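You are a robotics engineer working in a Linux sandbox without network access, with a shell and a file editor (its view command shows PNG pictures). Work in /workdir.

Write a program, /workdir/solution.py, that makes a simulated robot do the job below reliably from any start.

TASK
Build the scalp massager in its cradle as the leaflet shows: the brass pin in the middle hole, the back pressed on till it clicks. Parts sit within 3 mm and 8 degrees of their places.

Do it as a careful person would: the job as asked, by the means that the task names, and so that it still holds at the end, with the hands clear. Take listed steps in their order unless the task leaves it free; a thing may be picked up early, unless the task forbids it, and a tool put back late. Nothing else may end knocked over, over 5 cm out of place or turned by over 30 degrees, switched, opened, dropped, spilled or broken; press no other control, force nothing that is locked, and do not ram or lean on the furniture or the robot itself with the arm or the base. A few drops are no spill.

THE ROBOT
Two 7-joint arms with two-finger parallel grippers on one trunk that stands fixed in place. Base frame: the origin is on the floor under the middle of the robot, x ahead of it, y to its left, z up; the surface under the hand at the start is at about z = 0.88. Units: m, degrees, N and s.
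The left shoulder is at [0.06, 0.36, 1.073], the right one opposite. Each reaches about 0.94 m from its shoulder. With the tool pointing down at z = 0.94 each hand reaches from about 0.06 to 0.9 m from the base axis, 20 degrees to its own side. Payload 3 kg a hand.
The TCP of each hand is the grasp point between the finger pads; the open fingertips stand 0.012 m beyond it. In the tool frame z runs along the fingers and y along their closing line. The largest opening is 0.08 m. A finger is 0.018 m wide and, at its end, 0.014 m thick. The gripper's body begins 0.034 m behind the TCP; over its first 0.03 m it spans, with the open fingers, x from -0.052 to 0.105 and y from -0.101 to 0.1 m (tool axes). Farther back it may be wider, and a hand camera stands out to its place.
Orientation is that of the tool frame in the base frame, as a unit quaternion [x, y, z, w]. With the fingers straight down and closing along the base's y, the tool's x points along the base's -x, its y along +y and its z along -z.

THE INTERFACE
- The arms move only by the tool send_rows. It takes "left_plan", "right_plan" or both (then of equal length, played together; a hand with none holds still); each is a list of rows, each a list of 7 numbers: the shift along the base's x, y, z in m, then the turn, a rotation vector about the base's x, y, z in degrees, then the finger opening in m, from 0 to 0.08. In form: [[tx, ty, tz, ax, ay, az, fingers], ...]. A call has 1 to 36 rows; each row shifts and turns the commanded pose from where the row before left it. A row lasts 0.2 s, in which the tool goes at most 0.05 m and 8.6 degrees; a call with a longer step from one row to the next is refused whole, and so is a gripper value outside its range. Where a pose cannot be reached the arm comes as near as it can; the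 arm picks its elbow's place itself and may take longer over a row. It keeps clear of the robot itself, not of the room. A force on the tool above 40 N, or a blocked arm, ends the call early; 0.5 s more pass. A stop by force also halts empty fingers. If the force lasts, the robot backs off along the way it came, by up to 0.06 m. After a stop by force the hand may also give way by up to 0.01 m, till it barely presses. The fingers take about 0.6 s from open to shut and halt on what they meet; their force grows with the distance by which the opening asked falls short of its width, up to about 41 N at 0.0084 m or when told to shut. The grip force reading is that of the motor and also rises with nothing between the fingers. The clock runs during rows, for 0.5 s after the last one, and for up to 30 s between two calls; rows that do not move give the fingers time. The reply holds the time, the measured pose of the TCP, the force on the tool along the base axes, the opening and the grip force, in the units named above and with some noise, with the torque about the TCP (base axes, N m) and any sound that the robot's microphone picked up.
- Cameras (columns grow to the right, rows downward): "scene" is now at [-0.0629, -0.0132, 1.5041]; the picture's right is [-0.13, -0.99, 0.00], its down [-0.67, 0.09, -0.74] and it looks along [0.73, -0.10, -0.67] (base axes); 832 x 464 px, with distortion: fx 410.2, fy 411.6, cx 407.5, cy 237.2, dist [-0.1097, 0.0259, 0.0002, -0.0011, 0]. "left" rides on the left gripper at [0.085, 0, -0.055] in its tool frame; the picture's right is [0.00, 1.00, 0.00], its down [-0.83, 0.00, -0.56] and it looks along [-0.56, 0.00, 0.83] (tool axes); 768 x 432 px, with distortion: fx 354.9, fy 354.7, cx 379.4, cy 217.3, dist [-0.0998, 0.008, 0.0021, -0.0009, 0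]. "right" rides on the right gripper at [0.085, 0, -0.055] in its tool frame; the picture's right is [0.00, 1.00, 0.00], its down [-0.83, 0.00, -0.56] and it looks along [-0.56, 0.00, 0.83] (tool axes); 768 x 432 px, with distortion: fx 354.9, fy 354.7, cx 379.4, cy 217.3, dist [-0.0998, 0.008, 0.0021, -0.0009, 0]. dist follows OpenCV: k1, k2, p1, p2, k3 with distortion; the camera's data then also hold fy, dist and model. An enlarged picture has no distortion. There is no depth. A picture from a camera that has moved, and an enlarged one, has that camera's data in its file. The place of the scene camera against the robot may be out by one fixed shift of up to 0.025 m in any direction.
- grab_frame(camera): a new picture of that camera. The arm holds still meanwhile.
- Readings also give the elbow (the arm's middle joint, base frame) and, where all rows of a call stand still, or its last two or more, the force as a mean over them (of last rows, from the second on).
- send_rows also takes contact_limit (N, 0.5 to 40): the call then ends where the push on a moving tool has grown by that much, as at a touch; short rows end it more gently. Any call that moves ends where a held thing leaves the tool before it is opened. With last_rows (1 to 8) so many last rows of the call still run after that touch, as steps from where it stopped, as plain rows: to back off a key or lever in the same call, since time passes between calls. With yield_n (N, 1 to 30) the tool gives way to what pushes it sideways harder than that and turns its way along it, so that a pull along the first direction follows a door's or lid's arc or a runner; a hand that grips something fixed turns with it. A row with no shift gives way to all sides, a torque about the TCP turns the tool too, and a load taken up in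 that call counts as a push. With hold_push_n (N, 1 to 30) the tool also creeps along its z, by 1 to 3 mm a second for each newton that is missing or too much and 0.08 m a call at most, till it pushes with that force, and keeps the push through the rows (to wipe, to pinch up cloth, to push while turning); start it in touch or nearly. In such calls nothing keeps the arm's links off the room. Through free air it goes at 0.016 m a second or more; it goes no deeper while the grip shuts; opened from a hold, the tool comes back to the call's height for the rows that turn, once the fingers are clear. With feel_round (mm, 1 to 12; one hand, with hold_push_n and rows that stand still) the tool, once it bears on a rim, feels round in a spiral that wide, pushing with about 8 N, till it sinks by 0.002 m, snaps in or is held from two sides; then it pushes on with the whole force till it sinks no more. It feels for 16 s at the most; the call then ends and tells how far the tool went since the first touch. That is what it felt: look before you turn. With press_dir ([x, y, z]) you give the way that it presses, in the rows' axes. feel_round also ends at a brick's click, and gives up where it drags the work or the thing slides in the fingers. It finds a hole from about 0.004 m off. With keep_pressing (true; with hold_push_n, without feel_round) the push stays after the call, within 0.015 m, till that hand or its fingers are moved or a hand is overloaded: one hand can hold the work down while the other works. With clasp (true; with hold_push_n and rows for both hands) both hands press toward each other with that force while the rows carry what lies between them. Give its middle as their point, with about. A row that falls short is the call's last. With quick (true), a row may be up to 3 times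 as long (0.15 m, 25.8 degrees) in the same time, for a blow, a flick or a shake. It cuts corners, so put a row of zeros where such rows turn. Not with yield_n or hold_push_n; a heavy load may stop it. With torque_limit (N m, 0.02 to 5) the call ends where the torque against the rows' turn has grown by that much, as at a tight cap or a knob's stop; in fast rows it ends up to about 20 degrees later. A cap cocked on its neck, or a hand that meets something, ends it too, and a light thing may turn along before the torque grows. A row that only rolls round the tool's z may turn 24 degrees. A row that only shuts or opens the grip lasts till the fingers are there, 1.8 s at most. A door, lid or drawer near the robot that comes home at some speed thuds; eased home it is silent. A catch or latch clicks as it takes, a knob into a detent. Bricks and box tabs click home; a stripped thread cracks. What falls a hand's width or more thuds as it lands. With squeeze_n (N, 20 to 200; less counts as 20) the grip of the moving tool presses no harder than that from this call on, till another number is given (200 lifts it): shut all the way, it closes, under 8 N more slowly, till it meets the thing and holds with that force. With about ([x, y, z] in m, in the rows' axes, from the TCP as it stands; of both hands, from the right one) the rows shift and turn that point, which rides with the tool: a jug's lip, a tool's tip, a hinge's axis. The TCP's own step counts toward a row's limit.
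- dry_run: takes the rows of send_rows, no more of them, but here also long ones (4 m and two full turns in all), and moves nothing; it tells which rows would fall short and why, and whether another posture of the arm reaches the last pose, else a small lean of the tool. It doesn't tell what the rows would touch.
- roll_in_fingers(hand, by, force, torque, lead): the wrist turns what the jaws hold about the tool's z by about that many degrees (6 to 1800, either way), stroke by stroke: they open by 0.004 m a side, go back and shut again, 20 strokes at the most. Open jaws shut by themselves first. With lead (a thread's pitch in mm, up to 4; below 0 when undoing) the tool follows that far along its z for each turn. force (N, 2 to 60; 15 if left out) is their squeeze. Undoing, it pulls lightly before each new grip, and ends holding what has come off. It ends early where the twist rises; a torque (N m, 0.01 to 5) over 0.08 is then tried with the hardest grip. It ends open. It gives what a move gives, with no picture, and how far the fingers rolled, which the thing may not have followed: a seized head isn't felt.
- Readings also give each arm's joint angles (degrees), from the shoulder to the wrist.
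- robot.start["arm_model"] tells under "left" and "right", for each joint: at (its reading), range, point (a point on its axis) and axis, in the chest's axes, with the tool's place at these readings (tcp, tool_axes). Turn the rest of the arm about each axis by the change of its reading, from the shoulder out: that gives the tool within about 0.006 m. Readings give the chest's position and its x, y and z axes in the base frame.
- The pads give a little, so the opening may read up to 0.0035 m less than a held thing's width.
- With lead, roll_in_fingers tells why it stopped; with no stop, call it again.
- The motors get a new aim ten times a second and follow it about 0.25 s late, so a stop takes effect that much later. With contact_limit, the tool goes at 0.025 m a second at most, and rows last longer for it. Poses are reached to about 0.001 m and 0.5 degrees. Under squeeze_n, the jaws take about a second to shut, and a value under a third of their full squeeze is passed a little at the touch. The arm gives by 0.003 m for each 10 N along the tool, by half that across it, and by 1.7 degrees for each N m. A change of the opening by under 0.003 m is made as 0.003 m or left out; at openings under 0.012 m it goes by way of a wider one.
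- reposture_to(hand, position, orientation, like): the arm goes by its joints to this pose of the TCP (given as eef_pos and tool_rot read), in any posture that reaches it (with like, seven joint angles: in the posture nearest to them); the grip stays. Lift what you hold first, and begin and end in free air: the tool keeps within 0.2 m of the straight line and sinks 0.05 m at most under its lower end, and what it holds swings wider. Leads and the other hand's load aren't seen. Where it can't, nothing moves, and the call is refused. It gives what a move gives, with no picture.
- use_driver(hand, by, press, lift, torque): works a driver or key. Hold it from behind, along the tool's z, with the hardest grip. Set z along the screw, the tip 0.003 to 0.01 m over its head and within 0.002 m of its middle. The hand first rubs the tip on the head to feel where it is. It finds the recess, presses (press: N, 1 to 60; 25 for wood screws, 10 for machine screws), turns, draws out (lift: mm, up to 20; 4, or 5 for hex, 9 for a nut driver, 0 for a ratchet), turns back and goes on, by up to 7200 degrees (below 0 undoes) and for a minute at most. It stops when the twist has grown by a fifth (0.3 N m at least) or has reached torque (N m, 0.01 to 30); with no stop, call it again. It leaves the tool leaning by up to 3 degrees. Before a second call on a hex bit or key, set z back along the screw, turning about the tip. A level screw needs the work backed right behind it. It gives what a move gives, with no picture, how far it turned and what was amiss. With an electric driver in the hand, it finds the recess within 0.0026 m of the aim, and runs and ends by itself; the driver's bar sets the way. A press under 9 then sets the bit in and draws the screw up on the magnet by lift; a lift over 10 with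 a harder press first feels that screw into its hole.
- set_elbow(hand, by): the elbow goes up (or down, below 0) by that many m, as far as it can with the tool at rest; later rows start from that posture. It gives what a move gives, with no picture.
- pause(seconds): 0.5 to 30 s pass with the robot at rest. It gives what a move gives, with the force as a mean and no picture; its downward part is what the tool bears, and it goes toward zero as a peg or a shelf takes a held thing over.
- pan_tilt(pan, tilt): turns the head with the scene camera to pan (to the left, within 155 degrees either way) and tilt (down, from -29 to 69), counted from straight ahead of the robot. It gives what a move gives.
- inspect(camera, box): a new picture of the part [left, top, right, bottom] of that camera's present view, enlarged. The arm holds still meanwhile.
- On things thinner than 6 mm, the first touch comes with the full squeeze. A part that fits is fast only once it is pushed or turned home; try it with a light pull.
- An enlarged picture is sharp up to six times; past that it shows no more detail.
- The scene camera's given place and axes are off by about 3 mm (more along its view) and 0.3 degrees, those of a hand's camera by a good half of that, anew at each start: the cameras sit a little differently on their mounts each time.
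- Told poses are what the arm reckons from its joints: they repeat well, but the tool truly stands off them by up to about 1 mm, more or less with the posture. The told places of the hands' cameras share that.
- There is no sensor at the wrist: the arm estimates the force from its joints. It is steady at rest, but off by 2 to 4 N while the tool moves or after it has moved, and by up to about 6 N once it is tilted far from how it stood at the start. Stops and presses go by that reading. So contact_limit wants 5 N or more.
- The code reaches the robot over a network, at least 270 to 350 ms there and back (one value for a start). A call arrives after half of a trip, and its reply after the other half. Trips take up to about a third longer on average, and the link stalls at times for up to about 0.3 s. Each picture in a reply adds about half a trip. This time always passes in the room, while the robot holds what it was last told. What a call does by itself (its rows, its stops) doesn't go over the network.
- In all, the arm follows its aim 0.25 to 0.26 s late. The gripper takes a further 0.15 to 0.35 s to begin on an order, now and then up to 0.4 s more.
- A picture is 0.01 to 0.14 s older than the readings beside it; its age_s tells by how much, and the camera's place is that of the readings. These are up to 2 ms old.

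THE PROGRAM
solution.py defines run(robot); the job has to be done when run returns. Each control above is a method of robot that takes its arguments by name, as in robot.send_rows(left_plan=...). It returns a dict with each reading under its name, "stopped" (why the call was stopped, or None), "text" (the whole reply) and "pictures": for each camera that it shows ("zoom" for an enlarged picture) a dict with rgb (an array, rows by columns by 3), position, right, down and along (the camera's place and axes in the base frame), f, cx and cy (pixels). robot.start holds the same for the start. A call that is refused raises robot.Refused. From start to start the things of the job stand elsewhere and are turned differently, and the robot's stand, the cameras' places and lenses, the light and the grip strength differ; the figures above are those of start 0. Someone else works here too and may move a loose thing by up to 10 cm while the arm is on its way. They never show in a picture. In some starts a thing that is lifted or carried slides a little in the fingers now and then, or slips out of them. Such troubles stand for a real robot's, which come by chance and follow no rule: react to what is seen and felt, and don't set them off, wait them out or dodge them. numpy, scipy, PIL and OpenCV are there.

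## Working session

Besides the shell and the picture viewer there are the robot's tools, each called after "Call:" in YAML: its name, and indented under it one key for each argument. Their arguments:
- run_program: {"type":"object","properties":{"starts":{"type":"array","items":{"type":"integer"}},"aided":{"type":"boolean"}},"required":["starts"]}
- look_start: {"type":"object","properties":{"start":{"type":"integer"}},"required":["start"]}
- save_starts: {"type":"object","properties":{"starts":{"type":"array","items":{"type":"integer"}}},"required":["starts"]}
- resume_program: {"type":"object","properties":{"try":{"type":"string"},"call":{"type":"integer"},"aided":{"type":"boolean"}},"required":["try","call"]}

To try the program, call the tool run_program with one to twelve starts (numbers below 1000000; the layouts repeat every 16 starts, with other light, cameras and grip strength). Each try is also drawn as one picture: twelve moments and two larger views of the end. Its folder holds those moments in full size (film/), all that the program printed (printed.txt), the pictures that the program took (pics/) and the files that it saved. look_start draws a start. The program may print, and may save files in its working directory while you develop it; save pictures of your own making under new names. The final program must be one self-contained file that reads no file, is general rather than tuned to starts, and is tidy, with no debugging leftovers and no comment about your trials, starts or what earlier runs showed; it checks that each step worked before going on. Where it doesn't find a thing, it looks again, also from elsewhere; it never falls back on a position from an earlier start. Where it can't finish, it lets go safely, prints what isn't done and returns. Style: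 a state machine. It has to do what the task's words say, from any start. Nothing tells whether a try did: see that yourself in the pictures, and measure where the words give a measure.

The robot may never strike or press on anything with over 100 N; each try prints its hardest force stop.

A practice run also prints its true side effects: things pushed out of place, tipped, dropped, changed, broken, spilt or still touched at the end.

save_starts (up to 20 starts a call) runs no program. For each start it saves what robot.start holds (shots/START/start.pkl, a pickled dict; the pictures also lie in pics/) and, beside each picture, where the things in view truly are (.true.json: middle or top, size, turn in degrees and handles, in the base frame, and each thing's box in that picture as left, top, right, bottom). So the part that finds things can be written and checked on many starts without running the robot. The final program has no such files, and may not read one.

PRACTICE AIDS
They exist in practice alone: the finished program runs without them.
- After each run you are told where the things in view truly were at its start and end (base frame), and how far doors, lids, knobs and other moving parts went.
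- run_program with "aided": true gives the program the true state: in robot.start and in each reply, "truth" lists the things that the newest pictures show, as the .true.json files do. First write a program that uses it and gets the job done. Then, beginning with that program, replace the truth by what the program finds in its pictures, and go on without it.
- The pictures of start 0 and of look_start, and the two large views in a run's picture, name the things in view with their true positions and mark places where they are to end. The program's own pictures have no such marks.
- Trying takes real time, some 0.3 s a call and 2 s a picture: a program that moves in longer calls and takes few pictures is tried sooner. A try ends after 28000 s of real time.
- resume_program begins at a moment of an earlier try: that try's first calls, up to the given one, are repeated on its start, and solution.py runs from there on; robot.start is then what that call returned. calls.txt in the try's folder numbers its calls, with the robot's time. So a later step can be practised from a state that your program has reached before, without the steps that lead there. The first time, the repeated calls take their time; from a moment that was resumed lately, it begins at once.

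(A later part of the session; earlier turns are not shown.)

```bash
cd /workdir && cat dev/src/30_view.py dev/src/40_find.py
```

```text
# ---------------------------------------------------------------------------------- pictures

def sample(image, pixels, method=cv2.INTER_LINEAR):
    """The image's values at an array of (column, row); zero outside of it."""
    flat = pixels.reshape(-1, 2)
    padded = np.zeros((len(flat) // 1024 + 1, 1024, 2), np.float32)
    padded.reshape(-1, 2)[:len(flat)] = flat
    values = cv2.remap(image, padded, None, method).reshape(-1, *image.shape[2:])
    return values[:len(flat)].reshape(*pixels.shape[:-1], *image.shape[2:])


def ramp(values, none, full):
    return np.clip((values - none) / (full - none), 0, 1)


class View:
    """A picture with its camera. The camera's place and axes can be corrected after the fact."""

    def __init__(self, picture, arm=None):
        self.rgb = np.asarray(picture["rgb"])
        self.size = self.rgb.shape[1::-1]
        self.focal = np.array([picture["f"], picture.get("fy") or picture["f"]])
        self.centre = np.array([picture["cx"], picture["cy"]])
        self.distortion = picture["dist"][:4] if picture.get("dist") is not None else np.zeros(4)
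        self.eye = np.array(picture["position"], float)
        self.axes = Rotation.from_matrix([picture["right"], picture["down"], picture["along"]]).as_matrix()
        self.free = np.zeros(self.rgb.shape[:2], np.uint8)
        self.free[3:-3, 3:-3] = 1
        self.arm = arm
        if arm is not None:
            self.tool = arm.pose
            self.correct(*arm.camera_error @ self.tool.R.T)
            self._mask_fingers(arm.width)
        red, green, blue = np.moveaxis(np.log(cv2.GaussianBlur(self.rgb.astype(np.float32), (0, 0), 0.8) + 8), -1, 0)
        self.colours = np.dstack([red - blue, green - (red + blue) / 2, (red + green + blue) / 3])
        self.tones = self.rgb.astype(np.float32) @ np.float32([[0.33, 0.9, -0.6], [0.33, 0, 1.2], [0.33, -0.9, -0.6]]) / 255

    def correct(self, shift, turn):
        self.eye = self.eye + shift
        self.axes = self.axes @ spin(turn).T

    def into_tool(self):
        """From now on the view works in the tool's frame."""
        self.eye, self.axes = (self.eye - self.tool.p) @ self.tool.R, self.axes @ self.tool.R

    def _mask_fingers(self, width):
        for corners, side in itertools.product(FINGER_BLOCKS, (1, -1)):
            grown = corners + 1.5 * MM * np.sign(corners - corners.mean((0, 1, 2)))
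            points = (block_skin(grown, 6 * MM) + [0, width / 2, 0]) * [1, side, 1]
            hull = cv2.convexHull(self.project(self.tool.p + points @ self.tool.R.T).astype(np.int32))
            cv2.fillConvexPoly(self.free, hull, 0)

    def project(self, points):
        right, down, along = np.moveaxis((points - self.eye) @ self.axes.T, -1, 0)
        along = np.maximum(along, np.hypot(right, down) / 1.7 + 1e-6)
        x, y = right / along, down / along
        k1, k2, p1, p2 = self.distortion
        r2 = x * x + y * y
        scale = 1 + k1 * r2 + k2 * r2 * r2
        bent = np.stack([x * scale + 2 * p1 * x * y + p2 * (r2 + 2 * x * x),
                         y * scale + 2 * p2 * x * y + p1 * (r2 + 2 * y * y)], -1)
        return bent * self.focal + self.centre

    def read(self, image, points):
        return sample(image, self.project(points))

    def shows(self, points, things=()):
        """Which points lie in the picture, hidden neither by the fingers nor by the things."""
        shown = sample(self.free, self.project(points), cv2.INTER_NEAREST) > 0
        if len(things) and shown.any():
            starts = points[shown][:, None]
            rays = starts + np.geomspace(1.0, 100.0, 36)[:, None] * MM * unit(self.eye - starts)
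            shown[shown] = distance_to(things, rays, 0.0).min(1) > -0.25 * MM
        return shown

    def cover(self, body, margin=1):
        """A mask of the pixels within the body's hull."""
        mask = np.zeros_like(self.free)
        hull = cv2.convexHull(np.rint(self.project(body.skin(10 * MM))).astype(np.int32))
        return cv2.dilate(cv2.fillConvexPoly(mask, hull, 1), np.ones((2 * margin + 1,) * 2))

    @functools.lru_cache(maxsize=48)
    def likeness(self, shape):
        """For each pixel, from 0 to 1, how well its colour suits a part; colours count from the board's."""
        warm, green, _ = np.moveaxis(self.colours - self.arm.board_colour, -1, 0)
        if shape is WOOD:
            return ramp(warm, 0.15, 0.25) * ramp(warm, 0.7, 0.55) * ramp(green, 0.0, 0.025) * ramp(green, 0.12, 0.08)
        if shape is BRASS:
            return ramp(warm, 0.3, 0.5) * ramp(green - 0.1 * warm, 0.02, 0.05)
        if shape is DISC:
            return ramp(green - 0.5 * np.abs(warm), 0.1, 0.3)
        return ramp(warm, 0.25, 0.45) * ramp(green - 0.12 * warm, -0.02, -0.05)

    def match(self, points, tangents, reach, image):
        """Looks for the image's edges beside a model's edge points.

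        Gives each point's miss in m, the direction in the room along which it counts, and a weight.
        """
        pixels = self.project(points)
        along = unit(self.project(points + 0.1 * MM * tangents) - pixels + 1e-9)
        normal = along[:, ::-1] * [1, -1]
        slopes = np.stack([((self.project(points + 0.1 * MM * e) - pixels) * normal).sum(1) for e in np.eye(3)], 1)
        scale = np.linalg.norm(slopes, axis=1) / (0.1 * MM)
        step = max(reach * np.median(scale), 2.0) / 8
        offsets = np.arange(-9, 10) * step
        spots = pixels[:, None] + offsets[:, None] * normal[:, None]
        change = sum(sample(image, spots + max(step, 0.8) * (shift * along + normal)[:, None])
                     - sample(image, spots + max(step, 0.8) * (shift * along - normal)[:, None]) for shift in (-1, 0, 1))
        strength = np.linalg.norm(np.atleast_3d(change), axis=-1) / 3
        before, here, after = strength[:, :-2], strength[:, 1:-1], strength[:, 2:]
        merit = here * (here >= np.maximum(before, after)) * np.exp(-(offsets[1:-1] / offsets[-1]) ** 2)
        best = np.arange(len(points)), merit.argmax(1)
        between = (before - after)[best] / np.minimum(2 * (before + after - 2 * here)[best], -1e-9)
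        miss = (offsets[1:-1][best[1]] + step * np.clip(between, -0.5, 0.5)) / scale
        return miss, unit(slopes), ramp(merit[best], 0.02, 0.1)


class Outline:
    """The edges of some bodies as far as a view shows them."""

    def __init__(self, view, bodies, others=()):
        points, tangents = (np.vstack(part) for part in zip(*(body.edges(view.eye) for body in bodies)))
        shown = view.shows(points, [*bodies, *others])
        self.view, self.points, self.tangents = view, points[shown], tangents[shown]
        distance = np.linalg.norm(self.points - view.eye, axis=1)
        self.blur = np.hypot(0.2 * MM, 0.4 * distance / view.focal[0])

    def equations(self, pivot, reach, image):
        """Weighted rows and misses for a shift and a turn about the pivot."""
        if not len(self.points):
            return np.zeros((0, 6)), np.zeros(0)
        miss, slopes, weight = self.view.match(self.points, self.tangents, reach, image)
        weight = np.sqrt(weight) / (1 + (miss / np.maximum(reach / 2.5, 1.5 * self.blur)) ** 2) / (3 * self.blur)
        return np.hstack([slopes, np.cross(self.points - pivot, slopes)]) * weight[:, None], miss * weight

    def hits(self):
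        """For each point, from 0 to 1, whether the picture has an edge right there."""
        if not len(self.points):
            return np.zeros(0)
        miss, _, weight = self.view.match(self.points, self.tangents, 1.5 * MM, self.view.tones)
        return np.sqrt(weight) * ramp(np.abs(miss) / self.blur, 3.0, 1.5)


def settle(equations, offset, spread):
    """The step that best meets the equations, held back by how far it is from the first guess."""
    rows, misses = (np.concatenate(part) for part in zip(*equations))
    return np.linalg.solve(rows.T @ rows + np.diag(spread ** -2.0), rows.T @ misses - offset / spread ** 2)


def leeway(shift, degrees):
    return np.concatenate([np.broadcast_to(shift, 3), np.radians(np.broadcast_to(degrees, 3))])


def fit(body, views, others, reaches, spread, by_colour=False):
    """Moves a body till its edges lie on those in the views."""
    images = [view.likeness(body.shape) if by_colour else view.tones for view in views]
    offset = np.zeros(6)
    for reach in reaches:
        step = settle([Outline(view, [body], others).equations(body.middle, reach * MM, image)
                       for view, image in zip(views, images)], offset, spread)
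        body, offset = body.moved(step[:3], spin(step[3:])), offset + step
    return body


def register(view, landmarks, others, reaches, spread):
    """Corrects a view's camera till the landmarks lie on its edges. Returns the whole correction."""
    offset = np.zeros(6)
    for reach in reaches:
        rows, misses = Outline(view, landmarks, others).equations(view.eye, reach * MM, view.tones)
        step = settle([(-rows, misses)], offset, spread)
        view.correct(step[:3], step[3:])
        offset += step
    return offset


# ---------------------------------------------------------------------------------- finding the board

def spot_board(view, middle, span, cell, headings):
    """The board's likeliest place near a middle, from the pattern of its stands and cradle; with a score."""
    template_span = BOARD_HALF.max() - 20 * MM
    across = np.arange(-template_span, template_span + cell / 2, cell)
    spots = np.stack(np.meshgrid(across, across, [0.0], indexing="ij"), -1)[:, :, 0]
    wide = np.arange(-span - template_span, span + template_span, cell)
    points = np.stack(np.meshgrid(wide, wide, [STAND.length], indexing="ij"), -1)[:, :, 0] + middle
    seen = view.shows(points)
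    warmth = view.read(view.colours, points)[..., 0]
    warmth = np.where(seen, np.clip(warmth - np.median(warmth[seen]), -0.2, 0.4), 0).astype(np.float32)
    best = (-1.0, None)
    for heading in headings:
        board = Board(np.zeros(3), heading)
        template = np.zeros(spots.shape[:2], np.float32)
        for body, weight in [(board.cradle, 0.5), *((stand, 1.0) for stand in board.stands)]:
            template[np.linalg.norm(spots - body.foot, axis=-1) < body.shape.radius] = weight
        inside = board.outside(spots) < -8 * MM
        template = (template - template[inside].mean()) * inside
        energy = cv2.matchTemplate(warmth ** 2, inside.astype(np.float32), cv2.TM_CCORR)
        scores = cv2.matchTemplate(warmth, template, cv2.TM_CCORR) / np.sqrt((energy + 1e-3 * inside.sum()) * (template ** 2).sum())
        at = np.unravel_index(scores.argmax(), scores.shape)
        if scores[at] > best[0]:
            best = scores[at], Board(middle + np.append(wide[list(at)] + template_span, 0), heading)
    return best


def calibrate(arm, views, board, board_spread):
    """Finds how the arm's camera sits on its mount and where the board stands. Returns the board."""
    rows, values = [], []
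    for view in views:
        lever, R = np.cross(np.eye(3), board.middle - view.eye).T, view.tool.R
        shift, turn = np.split(register(view, board.landmarks, (), (7, 6, 5, 4, 3, 2, 2, 1.5, 1.5), leeway(5 * MM, 0.6)), 2)
        noise = leeway(0.5 * MM, 0.2)
        zero = np.zeros((3, 3))
        rows.append(np.block([[R, lever @ R, -np.eye(3), zero], [zero, R, zero, -np.eye(3)]]) / noise[:, None])
        values.append(np.append(shift + lever @ turn, turn) / noise)
    spread = np.append(leeway(3 * MM, 0.2), board_spread)
    camera_shift, camera_turn, shift, turn = settle(list(zip(rows, values)), np.zeros(12), spread).reshape(4, 3)
    arm.camera_error = arm.camera_error + [camera_shift, camera_turn]
    for view in views:
        view.correct(shift + np.cross(turn, view.eye - board.middle), turn)
    return Board(board.middle + shift, board.heading + np.degrees(turn[2]))


def board_colour(view, board):
    points = board.place(*combinations(*np.linspace(-0.9, 0.9, 20) * BOARD_HALF[:, None]))
    return np.median(view.read(view.colours, points[view.shows(points)]), 0)


# ---------------------------------------------------------------------------------- finding the parts

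SEARCH_CELL = 2.5 * MM
SEARCH_ROOM = np.array([(-300, 200), (-310, 310), (-10, 75)]) * MM
LOOSE_SHAPES = (BACK, DISC, BRASS, WOOD)
BORNE_OUT = 0.55
HIDDEN = -1.0


def support(body, views, others):
    """From 0 to 1, how well the views bear a body out by its edges and its colour."""
    hits, colours = [], []
    skin = body.skin(3 * MM)
    for view in views:
        hits.append(Outline(view, [body], others).hits())
        facing = skin[body.distance(skin + 2 * MM * unit(view.eye - skin)) > 1.2 * MM]
        colours.append(view.read(view.likeness(body.shape), facing[view.shows(facing, [body, *others])]))
    hits, colours = np.concatenate(hits), np.concatenate(colours)
    return hits.mean() * ramp(colours.mean(), 0.2, 0.6) if min(len(hits), len(colours)) >= 12 else HIDDEN


class Search:
    """Finds parts as clouds of points that have the part's colour in the views that show them."""

    def __init__(self, views, board, head):
        self.views, self.board, self.head, self.known = views, board, head, [*board.landmarks, head]
        self.unexplained = [view.free & ~(view.cover(board.cradle) & ~view.cover(head, 0)) for view in views]
        images = [np.dstack([view.likeness(shape) * mask for shape in LOOSE_SHAPES])
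                  for view, mask in zip(views, self.unexplained)]
        xs, ys, heights = (np.arange(low, high, SEARCH_CELL) for low, high in SEARCH_ROOM)
        layer = board.place(*combinations(xs, ys), 0.0)
        clouds = [[] for _ in LOOSE_SHAPES]
        for height in heights:
            points = layer + height * UP
            points = points[board.distance(points) > 0]
            votes = sum(view.read(image, points) for view, image in zip(views, images))
            for cloud, vote in zip(clouds, votes.T):
                cloud.append(points[vote > 1.3])
        self.clouds = {shape: np.vstack(cloud) for shape, cloud in zip(LOOSE_SHAPES, clouds)}

    def cloud(self, shape):
        points = self.clouds[shape]
        if shape is BACK:
            points = points[np.linalg.norm((points - self.head.foot)[:, :2], axis=1) > HEAD.radius][::7]
        points = points[distance_to(self.known, points) > 2 * MM]
        shown = np.array([view.shows(points, self.known) & (view.read(mask, points) > 0)
                          for view, mask in zip(self.views, self.unexplained)])
        alike = np.array([view.read(view.likeness(shape), points) for view in self.views]) * shown
        return points[(alike.sum(0) > 1.3) & (alike.sum(0) > 0.62 * shown.sum(0))]

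    def guesses(self, shape, points):
        """Ways in which a part may lie in the thickest bit of a cloud, and the points that they use."""
        crowding = cKDTree(points).query_ball_point(points, min(shape.radius, 30 * MM), return_length=True)
        middle = points[crowding.argmax()]
        if shape not in PINS:
            for _ in range(4):
                used = np.linalg.norm((points - middle)[:, :2], axis=1) < shape.radius + 3 * MM
                middle = points[used].mean(0)
            heights = self.board.ground(middle), middle[2] - shape.length / 4
            return [Body(shape, [*middle[:2], height]) for height in heights], used
        axes = direction(*combinations(np.arange(0, 360, 12), (0, 20, 45, 70, 88)))
        for _ in range(3):
            along = (points - middle) @ axes.T
            across = ((points - middle) ** 2).sum(1)[:, None] - along ** 2
            within = (np.abs(along) < 0.7 * shape.length) & (across < (5 * MM) ** 2)
            best = within.sum(0).argmax()
            axis, used, along = axes[best], within[:, best], along[within[:, best], best]
            middle = points[used].mean(0) + (np.percentile(along, (2, 98)).mean() - along.mean()) * axis
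        ways = [(middle, axis)]
        if axis[2] > 0.3:
            ground = np.append(middle[:2], self.board.ground(middle))
            ways += [(ground + shape.length / 2 * UP, UP), (ground + 5 * MM * UP, direction(heading_of(axis)))]
        return [Body(shape, at - sign * way * shape.length / 2, sign * way) for at, way in ways for sign in (1, -1)], used

    def refine(self, guess, spread, roughly):
        """The guess fitted to the views, after its support."""
        if roughly:
            reach = 4 if guess.shape in PINS else 8
            guess = fit(guess, self.views, self.known, np.linspace(reach, 2.5, reach), spread, by_colour=True)
        body = fit(guess, self.views, self.known, (2.5, 2, 1.5, 1.5), spread)
        return support(body, self.views, self.known), body

    def accept(self, body):
        self.known.append(body)
        if body.shape in PINS:
            self.unexplained = [mask & ~view.cover(body) for view, mask in zip(self.views, self.unexplained)]

    def find(self, shape, count, usual=()):
        """Up to so many parts of a shape. Where the cloud lies at one of the usual places, that is tried first."""
        first = len(self.known)
        points = self.cloud(shape)
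        for guess in usual:
            if (guess.distance(points) < 1 * MM).sum() >= 12 and len(self.known) < first + count:
                score, body = self.refine(guess, leeway(1.5 * MM, 1.5), roughly=False)
                LOG(shape.name, 'usual', round(score, 2))
                if score > BORNE_OUT:
                    self.accept(body)
        tried = np.zeros((1, 3))
        for _ in range(count + 4):
            points = self.cloud(shape)
            points = points[cKDTree(tried).query(points)[0] > SEARCH_CELL]
            if len(self.known) == first + count or len(points) < 20:
                break
            guesses, used = self.guesses(shape, points)
            results = [self.refine(guess, leeway(10 * MM, 20), roughly=True) for guess in guesses]
            score, body = max(results, key=lambda result: result[0])
            LOG(shape.name, int(used.sum()), [round(float(r[0]), 2) for r in results])
            tried = np.vstack([tried, points[used]])
            if score > BORNE_OUT:
                self.accept(body)
        return self.known[first:]


def hole_places(head, heading):
    """The mouths of the holes in the head's floor: the middle one, then the ring."""
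    ring = direction(heading + np.arange(0, 360, 60)) @ turn_onto(UP, head.axis).T
    return head.at(HEAD_FLOOR) + HOLE_CIRCLE * np.vstack([np.zeros(3), ring])


def hole_heading(head, views, headings):
    """The heading of the ring of holes, from the dark holes and the pale heads of the pins in them."""
    holes = np.array([hole_places(head, heading)[1:] for heading in headings])[:, :, None]
    circle = direction(np.arange(0, 360, 20))
    contrasts = []
    for height, inner, outer in ((-1.2 * MM, 3.4 * MM, 7.0 * MM), (PIN_HEAD, 5.2 * MM, 8.5 * MM)):
        sums = np.zeros((2, 2, len(headings), 6))
        for view in views:
            floor = np.median(view.read(view.colours, holes + 9 * MM * circle)[..., 2])
            image = view.likeness(WOOD) if height > 0 else ramp(view.colours[..., 2], floor - 0.1, floor - 0.7)
            for total, radius in zip(sums, (inner, outer)):
                points = holes + height * head.axis + radius * circle
                shown = view.shows(points + 1.5 * MM * head.axis, [head])
                total += [(view.read(image.astype(np.float32), points) * shown).sum(-1), shown.sum(-1)]
        means = sums[:, 0] / (sums[:, 1] + 3)
        contrasts.append(means[0] - means[1])
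    score = ndimage.gaussian_filter1d(np.max(contrasts, 0).sum(1), 2.0, mode="nearest")
    return headings[score.argmax()]


class Clutter:
    """Whatever else is on the counter, as an outline seen from above that is taken to reach up to a height."""
    CELL = 2.5 * MM
    HALF = np.array([330, 440]) * MM

    def __init__(self, views, board, parts):
        self.board, self.height = board, board.counter + 24 * MM
        xs, ys = (np.arange(-half, half, self.CELL) for half in self.HALF)
        points = board.place(xs[:, None], ys, 0.0)
        beyond = board.outside(points)
        seen, bare = np.zeros((2, *beyond.shape), bool)
        for view in views:
            shown, colours = view.shows(points), view.read(view.colours, points)
            beside = shown & (beyond > 10 * MM) & (beyond < 30 * MM)
            if beside.sum() > 300:
                warm, green, bright = np.moveaxis(colours - np.median(colours[beside], 0), -1, 0)
                bare |= shown & (np.abs(warm) < 0.2) & (np.abs(green) < 0.12) & (bright < 0.55)
                seen |= shown
        taken = seen & ~bare & (beyond > 3 * MM)
        for part in parts:
            if part.shape not in PINS:
                taken &= np.linalg.norm((points - part.foot)[..., :2], axis=-1) > part.shape.radius + 5 * MM
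        taken = ndimage.binary_opening(taken, np.ones((8, 8)))
        taken |= ndimage.binary_closing(taken, np.ones((15, 15))) & (beyond > 3 * MM)
        self.field = (ndimage.distance_transform_edt(~taken) - ndimage.distance_transform_edt(taken)) * self.CELL
        self.field -= np.sign(self.field) * self.CELL / 2

    def bounds(self):
        return self.board.middle - 1.0, np.append(self.board.middle[:2] + 1.0, self.height)

    def beside(self, points):
        cells = np.rint((self.board.local(points)[..., :2] + self.HALF) / self.CELL).astype(int)
        return self.field[tuple(np.moveaxis(np.clip(cells, 0, np.array(self.field.shape) - 1), -1, 0))]

    def distance(self, points):
        return np.maximum(self.beside(points), points[..., 2] - self.height)


class Leaflet:
    """The room behind the board in which the leaflet leans back."""
    LEAN = np.radians(30)

    def __init__(self, board):
        self.foot = board.place(BOARD_HALF[0] + 15 * MM, 0.0, -BOARD_THICKNESS)
        self.normal = board.R @ [-np.cos(self.LEAN), 0.0, np.sin(self.LEAN)]

    def bounds(self):
        return self.foot - [0.02, 0.4, 0.0], self.foot + [0.4, 0.4, 0.3]

    def distance(self, points):
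        return np.maximum((points - self.foot) @ self.normal, self.foot[2] + 30 * MM - points[..., 2])


class Bench:
    """What is known of the board, the massager's head, the parts and the things around them."""
    GROUND_WEIGHT = 3.0

    def __init__(self, board, clutter, head, heading, parts):
        self.board, self.clutter, self.head, self.heading, self.parts = board, clutter, head, heading, parts
        self.leaflet = Leaflet(board)

    def things(self, without=None):
        return [self.clutter, self.leaflet, *self.bodies(without)]

    def bodies(self, without=None):
        return [self.board.cradle, *self.board.stands, self.head, *(part for part in self.parts if part is not without)]

    @property
    def top(self):
        return max(body.bounds()[1][2] for body in self.bodies())

    def clearance(self, points, things):
        """The least gap of each set of points; a gap to the ground counts several times."""
        gaps = np.full(points.shape[:-1], Shape.BORDER)
        low = points[..., 2] < self.top + Shape.BORDER
        gaps[~low] = np.minimum(self.leaflet.distance(points[~low]), Shape.BORDER)
        near = points[low]
        over_ground = near[:, 2] - np.where(self.board.outside(near) < 1.5 * MM, self.board.height, self.board.counter)
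        gaps[low] = np.minimum(distance_to(things, near), self.GROUND_WEIGHT * over_ground)
        return gaps.min(-1)

    def seats(self, shape):
        """A part of this shape at each of the places where it belongs."""
        holes, axis = hole_places(self.head, self.heading), self.head.axis
        if shape in PINS:
            feet = (holes[:1] if shape is BRASS else holes[1:]) + (PIN_HEAD - shape.length) * axis
        else:
            feet = holes[:1] + (PIN_HEAD + (DISC_PLATE if shape is BACK else 0.0)) * axis
        return [Body(shape, foot, axis) for foot in feet]

    @staticmethod
    def sits(part, seat):
        return (part.shape is seat.shape and np.linalg.norm(part.top - seat.top) < 3 * MM
                and angle_between(part.axis, seat.axis) < (8 if part.shape in PINS else 4))

    def free_seats(self, shape):
        return [seat for seat in self.seats(shape) if not any(self.sits(part, seat) for part in self.parts)]

    def loose(self, shape=None):
        return [part for part in self.parts if shape in (None, part.shape)
                and not any(self.sits(part, seat) for seat in self.seats(part.shape))]

    def strays(self):
        """The loose parts that lie in or on the head."""
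        return [part for part in self.loose() if part.middle[2] > self.head.foot[2] - 15 * MM
                and np.linalg.norm((part.middle - self.head.foot)[:2]) < HEAD.radius + 5 * MM]
```

```bash
cd /workdir && cat dev/src/50_plan.py; tail -n +201 runs/012_start12/log.txt
```

```text
# ---------------------------------------------------------------------------------- planning

HOVER = 45 * MM
AMPLE = 4.5 * MM

Options = namedtuple("Options", "p R opening merit")
Move = namedtuple("Move", "pose opening clearance path joints")
Handle = namedtuple("Handle", "height width sideways depths tilts gaps")

PIN_HANDLE = Handle(-5, 14, (-5, 0, 5), (4.5, 8), np.arange(-50, 51, 6.25), (6, 11))
HANDLES = {BRASS: PIN_HANDLE, WOOD: PIN_HANDLE,
           DISC: Handle(-6, 11.6, (0,), (5, 8, 10), np.arange(-30, 31, 5), (12,)),
           BACK: Handle(-10, 36, (0,), (3,), np.arange(-30, 31, 5), (16,))}


def options_at(points, R, in_tool, opening, merit):
    """Poses that have the points at the given places in the tool's frame."""
    p = points - np.einsum("nij,nj->ni", R, np.stack(np.broadcast_arrays(*in_tool), -1) * np.ones((len(R), 1)))
    return Options(p, R, opening * np.ones(len(R)), merit * np.ones(len(R)))


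def likeness_of_turns(many, one):
    """The cosine of the angle between each of many rotations and another."""
    return (np.einsum("nij,ij->n", many, one) - 1) / 2


def handle_grasps(part):
    """Grasps on a pin's head or a knob, from which the part can be set down upright."""
    handle = HANDLES[part.shape]
    heading, tilt, x, z, gap = combinations(np.arange(0, 360, 7.5), handle.tilts, handle.sideways, handle.depths, handle.gaps)
    R = turn_onto(UP, part.axis) @ attitude(heading + heading_of(part.axis), tilt)
    merit = -(0.08 * np.abs(x) + 0.15 * z + 0.012 * np.abs(tilt) + 2.0 * np.abs(R[:, 2, 1])) * MM
    return options_at(part.at(part.shape.length + handle.height * MM), R, (x * MM, 0.0, z * MM),
                      (handle.width + gap) * MM, merit)


def side_grasps(pin):
    """Grasps across a pin or from end to end; they only serve to move it to a roomier place."""
    length, azimuth = pin.shape.length / MM, heading_of(pin.axis)
    steep = abs(pin.axis[2]) > 0.8
    flip, skew, tilt, height, x, y, z, gap = combinations(
        (0, 180), (0, 30, 60, 90, 120, 150) if steep else (0, -12, 12, -25, 25), (0, -12, 12, -24, 24, -36),
        np.linspace(7, length - 3, 8), (0, -6, 6), (0, -1.5, 1.5), (10.2,), (5, 9))
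    on_head = height + 9 + np.abs(x) > length - 10
    width = np.where(on_head, 14, 9) + (0 if steep else 2 * (9 + np.abs(x)) * np.tan(np.radians(np.abs(skew))))
    merit = -(0.06 * np.abs(x) + 0.2 * np.abs(y) + 0.06 * np.abs(skew) * (not steep) + 0.01 * np.abs(tilt)
              + 0.03 * np.abs(height - length + 8)) * MM
    across = options_at(pin.at(height * MM), attitude(azimuth + flip + skew, tilt), (x * MM, y * MM, z * MM),
                        (width + gap) * MM, merit)
    if abs(pin.axis[2]) > 0.3:
        return across
    flip, skew, tilt, x, y, z, gap = combinations((90, 270), (0, -5, 5, -10, 10, -15, 15), (0, -8, 8, -16, 16),
                                                  np.arange(-6, 6.1, 1.5), (0, -1.5, 1.5), (7.7,), (6, 10))
    keep = np.abs(x) + length / 2 * np.sin(np.radians(np.abs(skew))) < 9
    merit = -(1.2 + 0.1 * np.abs(x) + 0.2 * np.abs(y) + 0.06 * np.abs(skew) + 0.02 * np.abs(tilt)) * MM
    lengthwise = options_at(pin.middle, attitude(azimuth + flip + skew, tilt), (x * MM, y * MM, z * MM),
                            (length + gap) * MM, merit)
    lengthwise = Options(*(field[keep] for field in lengthwise))
    return Options(*(np.concatenate(pair) for pair in zip(across, lengthwise)))


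def as_gripped(part, pose):
    """The part in the tool's frame once the pads have centred it and squared it up."""
    held = part.into(pose)
    lengthwise = abs(held.axis[1]) > 0.8
    axis = unit(held.axis * ([0, 1, 0] if lengthwise else [1, 0, 1]))
    height = np.clip(([0, 0, 6 * MM] - held.foot) @ held.axis, 0, part.shape.length)
    height = part.shape.length / 2 if lengthwise else height
    return Body(part.shape, held.at(height) * [1, 0, 1] - height * axis, axis)


def grip_widths(held):
    """The least and the most that the fingers can read on a part that they hold."""
    if abs(held.axis[1]) > 0.8:
        return held.shape.length - 4 * MM, held.shape.length + 2 * MM
    width = HANDLES[held.shape].width * MM
    return (5.5 * MM if held.shape in PINS else width - 3 * MM), width + 1.5 * MM


class Planner:
    """Chooses poses and routes for one arm."""

    def __init__(self, arm, bench):
        self.kinematics, self.bench = arm.kinematics, bench

    def within_reach(self, pose, spare=20 * MM):
        """The pose, drawn toward the shoulder as far as is needed."""
        inward = unit((self.kinematics.shoulder - pose.p) * [1, 1, 0])
        for _ in range(2):
            pose = Pose(pose.p + inward * max(spare - self.kinematics.spare_reach(*pose), 0.0), pose.R)
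        return pose

    def route(self, joints, start, goal, held=None, then=()):
        """A path up, over all things and down to the goal, with the joints at its end; or None."""
        top = COUNTER_HEIGHT + 0.15 if self.bench is None else self.bench.top

        def aloft(pose):
            below = pose.p[2] - ROUGH_HAND.placed(*pose, 0.08)[:, 2].min()
            if held is not None:
                below = max(below, np.linalg.norm(held.skin(10 * MM), axis=1).max())
            return raised(pose, max(top + 18 * MM + below - pose.p[2], 0.0))

        first, last = self.within_reach(aloft(start)), self.within_reach(aloft(goal))
        for windings in (0, -1, 1):
            across = [self.within_reach(pose) for pose in line(first, last, windings)]
            if self.bench and min(self.bench.leaflet.distance(ROUGH_HAND.placed(*pose, 0.08)).min() for pose in across) < 0:
                continue
            path = line(start, first) + across + line(last, goal)
            postures = self.kinematics.follow(joints, path + list(then))
            if postures is not None:
                return path, postures[-1]
        return None

    def ranked(self, options, things, least):
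        """The options that the hand fits into with the least clearance or more, best first."""
        spare = np.minimum(*(self.kinematics.spare_reach(options.p + lift * UP, options.R) for lift in (0.0, HOVER)))
        usable = np.flatnonzero((spare > 4 * MM) & (options.R[:, 2, 2] < -0.58))
        merit = options.merit + 0.04 * np.minimum(spare, 50 * MM)
        bound = np.full(len(merit), -1.0)
        for batch in np.array_split(usable, len(usable) // 500 + 1):
            points = ROUGH_HAND.placed(options.p[batch], options.R[batch], options.opening[batch])
            bound[batch] = self.bench.clearance(points, things)
            maybe_tall = (self.bench.clutter.beside(points) < 5 * MM) & (points[..., 2] < self.bench.board.counter + 0.1)
            merit[batch] -= 1.5 * MM * maybe_tall.any(-1)
        promise = np.minimum(bound, AMPLE) + merit
        order = [i for i in np.argsort(-promise) if bound[i] >= least][:1200]
        waiting = []
        for batch in (order[first:first + 12] for first in range(0, len(order), 12)):
            while waiting and -waiting[0][0] > promise[batch[0]] - 0.3 * MM:
                yield heapq.heappop(waiting)[1:]
            points = FINE_HAND.placed(options.p[batch], options.R[batch], options.opening[batch])
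            gaps = np.minimum(*(self.bench.clearance(points + lift * UP, things) for lift in (0.0, 12 * MM)))
            for i, gap in zip(batch, gaps):
                if gap >= least:
                    heapq.heappush(waiting, (-min(gap, AMPLE) - merit[i], i, gap))
        yield from (entry[1:] for entry in sorted(waiting))

    def moves(self, joints, start, options, things, least, held=None, tries=14):
        """The best options that the arm can get to in a sound posture; each path ends above its pose."""
        tried = np.zeros((0, 3, 3))
        for i, gap in self.ranked(options, things, least):
            pose = Pose(options.p[i], options.R[i])
            if (likeness_of_turns(tried, pose.R) > np.cos(np.radians(14))).any():
                continue
            tried = np.concatenate([tried, pose.R[None]])
            found = self.route(joints, start, raised(pose, HOVER), held, then=line(raised(pose, HOVER), pose))
            if found and self.is_sound(found[1]):
                yield Move(pose, options.opening[i], gap, *found)
            if len(tried) == tries:
                return

    def is_sound(self, joints):
        """Whether the wrist is well bent and high enough."""
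        wrist = self.kinematics.forward(joints)[1][Kinematics.WRIST]
        return abs(joints[Kinematics.WRIST]) > np.radians(15) and wrist[2] > self.bench.board.counter + 0.13

    def setting(self, joints, start, held, without=None):
        """The move that sets a held part into a free seat, or None."""
        seats = self.bench.free_seats(held.shape)
        is_pin = held.shape in PINS
        seat, heading, depth = combinations(range(len(seats)), np.arange(0, 360, 10), (8, 5.5, 3) if is_pin else (0,))
        feet = np.array([each.foot for each in seats])[seat]
        if is_pin:
            feet = feet + np.outer(held.shape.length - PIN_HEAD - depth * MM, self.bench.head.axis)
        R = yaw(heading) @ turn_onto(TOOL_DOWN @ held.axis, UP) @ TOOL_DOWN
        options = options_at(feet, R, held.foot, (HANDLES[held.shape].width + 8) * MM,
                             (0.3 * depth + 0.2 * likeness_of_turns(R, start.R)) * MM)
        return next(self.moves(joints, start, options, self.bench.things(without), 2 * MM, held), None)

    def laying(self, joints, start, held, without=None):
        """The move that lays a held part on a roomy bit of the board, or None."""
        bench, board = self.bench, self.bench.board
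        things = bench.things(without)
        tilts = np.arange(-48, 41, 2.0)
        slopes = np.degrees(np.arcsin((attitude(0, tilts) @ held.axis)[:, 2]))
        tilt = tilts[(np.abs(slopes - (7 if held.shape in PINS else 90)) + 0.05 * np.abs(tilts)).argmin()]
        opening = grip_widths(held)[1] + 6 * MM
        skin = held.skin(6 * MM)
        lowest = min((skin @ attitude(0, tilt).T)[:, 2].min() - 0.7 * MM,
                     ROUGH_HAND.placed(np.zeros(3), attitude(0, tilt), opening)[:, 2].min() - 1.2 * MM)
        x, y, heading = combinations(np.arange(-120, 61, 20) * MM, np.arange(-120, 121, 20) * MM, np.arange(0, 360, 22.5))
        R = attitude(heading, tilt)
        p = board.place(x, y, -lowest)
        room = bench.clearance(skin @ np.swapaxes(R, 1, 2) + p[:, None] + 4 * MM * UP, things)
        room[board.outside(p + R @ held.middle) > -held.shape.length / 2 - 6 * MM] = -1.0
        merit = 0.3 * room - 0.004 * np.hypot(x + 0.08, y)
        if held.shape in PINS:
            again = attitude(np.degrees(np.arctan2(*(R @ held.axis).T[1::-1])), -45)
            head = p + R @ held.at(held.shape.length - PIN_HEAD / 2)
            points = ROUGH_HAND.placed(head + 6 * MM * UP, again, np.full(len(R), 0.03))
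            merit += bench.clearance(points, things) + 3 * MM * np.array([self.suits(Pose(*pose)) for pose in zip(head, again)])
        keep = room > 6 * MM
        options = Options(p[keep], R[keep], np.full(keep.sum(), opening), merit[keep])
        return next(self.moves(joints, start, options, things, 2 * MM, held), None)

    def suits(self, pose):
        """From 0 to 1, how well a pose that leans its fingers sideways suits the arm."""
        lean = unit(pose.R[:2, 2])
        outward = unit((pose.p - self.kinematics.shoulder)[:2])
        heading = attitude_angles(pose.R)[0] * np.sign(self.kinematics.shoulder[1])
        return float(-0.3 < lean @ outward < 0.6 and heading < 30 and self.kinematics.spare_reach(*pose) > 30 * MM)

    def grasp(self, joints, start, part, options, then, least, failed=()):
        """The best grasp after which the move 'then' can be made, or None. Grasps like failed ones come last."""
        options.merit[:] += 0.1 * MM * likeness_of_turns(options.R, start.R)
        for pose in failed:
            near = np.linalg.norm(options.p - pose.p, axis=1) < 8 * MM
            options.merit[near & (likeness_of_turns(options.R, pose.R) > np.cos(np.radians(11)))] -= 3 * MM
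        for move in itertools.islice(self.moves(joints, start, options, self.bench.things(), least, tries=24), 6):
            if then(move.joints, move.pose, as_gripped(part, move.pose), part):
                return move
        return None
528.6 197 wooden pin 199 [0.41, 0.84]
528.6 197 board [685.7  46.1 892. ] camera [-0.7 -0.5  0.7] 9
528.6 197 > choose
528.6 197 take wooden pin [-75. -21.   5.] set_in [-115.  -52.   -0.] 25 5.6 [ 21.  45.  33.  88. -67.  93. -41.]
528.6 197 > pick
541.8 199 hover 0.85 [-0.2  0.1 -0. ] lag [ 0.1  2.1 -2.4]
549.2 201 down 0.0 lag [ 0.4  2.4 -1.9] [-1.6 -2.1  4.8]
550.6 202 width 0.0131
554.0 203 > set_in
560.2 205 held 0.79 [-0.1  1.3 -0.8] [-0.6  1.1 -0.5]
562.6 206 set [-30.  32.  -0.] 5.0 [ -6.  26.  33. 109. -29.  19.  15.] lag [ 1.2  2.2 -3.2]
567.0 207 in 0.0 lag [ 0.8  2.  -3.2] [-1.4  1.4  3.2]
567.0 208    TRUE part-est [-0.5 -1.   0.4] tilt 1 head-est [-0.9 -1.2 -0.2] -90.0 est part-seat [ 0.9  2.  27.9]
567.0 208 > release
577.5 213 view shift [ 0.1  0.1 -0.4]
577.5 213 head [ 0.1  0.4 31.6] 30.5
577.5 213   brass pin 0.6 [-0.3  0.  -0.1]
577.5 213   wooden pin 0.73 [-0.5 -0.2 -0.1]
577.5 213   wooden pin 0.82 [-0.2 -0.4 -0. ]
577.5 213   wooden pin 0.62 [-0.  -0.6 -0. ]
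577.5 213   wooden pin 0.55 [ 0.2 -0.1  0.1]
577.5 213   wooden pin 0.63 [-0.1 -0.3  0.1]
577.5 213   wooden pin 0.67 [-0.  -0.5  0.2]
577.5 213 > choose
577.5 213 take pressure disc [-102.   44.    9.] set_in [-29.   0.   0.] 24 6.0 [ -9.  23.  37. 118. -20.  45.  12.]
577.5 213 > pick
582.6 215 hover 0.83 [0.  0.4 0. ] lag [ 0.9  1.8 -2.4]
589.9 217 down 0.0 lag [ 1.3  2.2 -2.8] [-0.7 -0.1  1.6]
591.4 218 width 0.0108
594.8 219 > set_in
599.0 221 held 0.72 [ 0.2  1.3 -0.4] [ 0.3  1.2 -0.4]
600.8 222 set [-30.  -0.  -0.] 8.0 [ -1.  36.  37.  84. -22.  68.   9.] lag [ 1.5  2.5 -2.9]
605.9 223    !! stopped in row 21 (left hand): the force on the tool changed by as much as was asked; the commanded pose now lies on the row's line, as far along as the tool got None
605.9 223 in 0.6 lag [0.7 1.  0.6] [-3.5 -0.3  0.3]
605.9 224    TRUE part-est [-0.5 -0.6  0.8] tilt 0 head-est [ 0.2 -1.6  0.8] -89.0 est part-seat [0.7 1.1 0.1]
605.9 224 > release
615.5 229 view shift [ 0.2 -0.3 -0.8]
615.5 229 head [ 0.3  0.4 31.6] 30.5
615.5 229   brass pin -1.0 [0. 0. 0.]
615.5 229   wooden pin -1.0 [0. 0. 0.]
615.5 229   wooden pin -1.0 [0. 0. 0.]
615.5 229   wooden pin -1.0 [0. 0. 0.]
615.5 229   wooden pin -1.0 [0. 0. 0.]
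615.5 229   wooden pin -1.0 [0. 0. 0.]
615.5 229   wooden pin -1.0 [0. 0. 0.]
615.5 229   pressure disc 0.7 [-0.1  0.3  0.3]
615.5 229 > choose
615.5 229 take back [  60. -140.   26.] set_in [-32.  25.  -0.] 52 8.0 [ 12.  51.  29.  75. -35.  36.  19.]
615.5 229 > pick
620.5 231 hover 0.81 [-0.8  0.4  0. ] lag [ 0.4  0.1 -0.1]
627.9 233 down 0.0 lag [ 0.9  0.7 -0.1] [-1.5  2.   2. ]
629.8 234 width 0.0344
633.2 235 > set_in
637.1 237 held 0.67 [-0.2  0.8  0.5] [-0.3  1.1  0.5]
637.1 237 held again 0.67 [-0.2  0.8  0.5] [-0.3  1.1  0.5]
639.7 238 set [-30.  25.   0.] 12.0 [-11.  22.  40. 108. -23.  31.  11.] lag [0.6 0.6 0.3]
644.6 239    !! stopped in row 20 (left hand): the force on the tool changed by as much as was asked; the commanded pose now lies on the row's line, as far along as the tool got None
644.6 239 in 2.0 lag [0.9 0.1 2. ] [-0.3  2.1  2. ]
644.6 240    TRUE part-est [-0.8 -1.5  0.9] tilt 0 head-est [ 0.  -1.6 -0.1] -89.0 est part-seat [ 0.8 -0.2  1.5]
644.6 240 > press
647.9 242 press [-0.3  2.   0.1] 995.6  None
649.6 243 press [-0.3  1.9 -0.2] 995.6  None
651.2 244 press [-0.3  1.4  3.2] 994.8  None
652.8 245 press [-0.3  1.8  4.9] 994.7  None
654.4 246 press [-0.7  2.   6.6] 994.7  None
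656.0 247 press [-0.9  2.   8.4] 994.7  None
657.6 248 press [-1.2  2.   9.9] 994.6  None
659.3 249 press [-1.1  2.1 10.1] 994.6  None
660.9 250 press [-1.8  2.8 13.3] 994.6  None
662.5 251 press [-1.6  1.9 14.8] 994.6  None
664.2 252 press [-1.5  1.9 14.7] 994.6  None
665.8 253 press [-1.8  1.7 16.5] 994.5  None
667.4 254 press [-2.1  2.  17.7] 994.5  None
669.1 255 press [-2.4  2.2 19.8] 994.5  None
670.7 256 press [-2.3  2.1 20.8] 994.4  None
672.4 257    !! None snap
672.4 257 press [-5.9  3.4 22.3] 993.5 snap None
673.6 258 > release
683.5 263 view shift [ 0.1 -0.1 -0.3]
683.5 263 head [ 0.4  0.2 31.6] 30.5
683.5 263   brass pin -1.0 [0. 0. 0.]
683.5 263   wooden pin -1.0 [0. 0. 0.]
683.5 263   wooden pin -1.0 [0. 0. 0.]
683.5 263   wooden pin -1.0 [0. 0. 0.]
683.5 263   wooden pin -1.0 [0. 0. 0.]
683.5 263   wooden pin -1.0 [0. 0. 0.]
683.5 263   wooden pin -1.0 [0. 0. 0.]
683.5 263   pressure disc -1.0 [0. 0. 0.]
683.5 263   back 0.69 [-0.1  0.1  0. ]
683.5 263 > choose
683.5 263 > finish
690.2 265 PRINT The massager is built and its back has clicked home.
```

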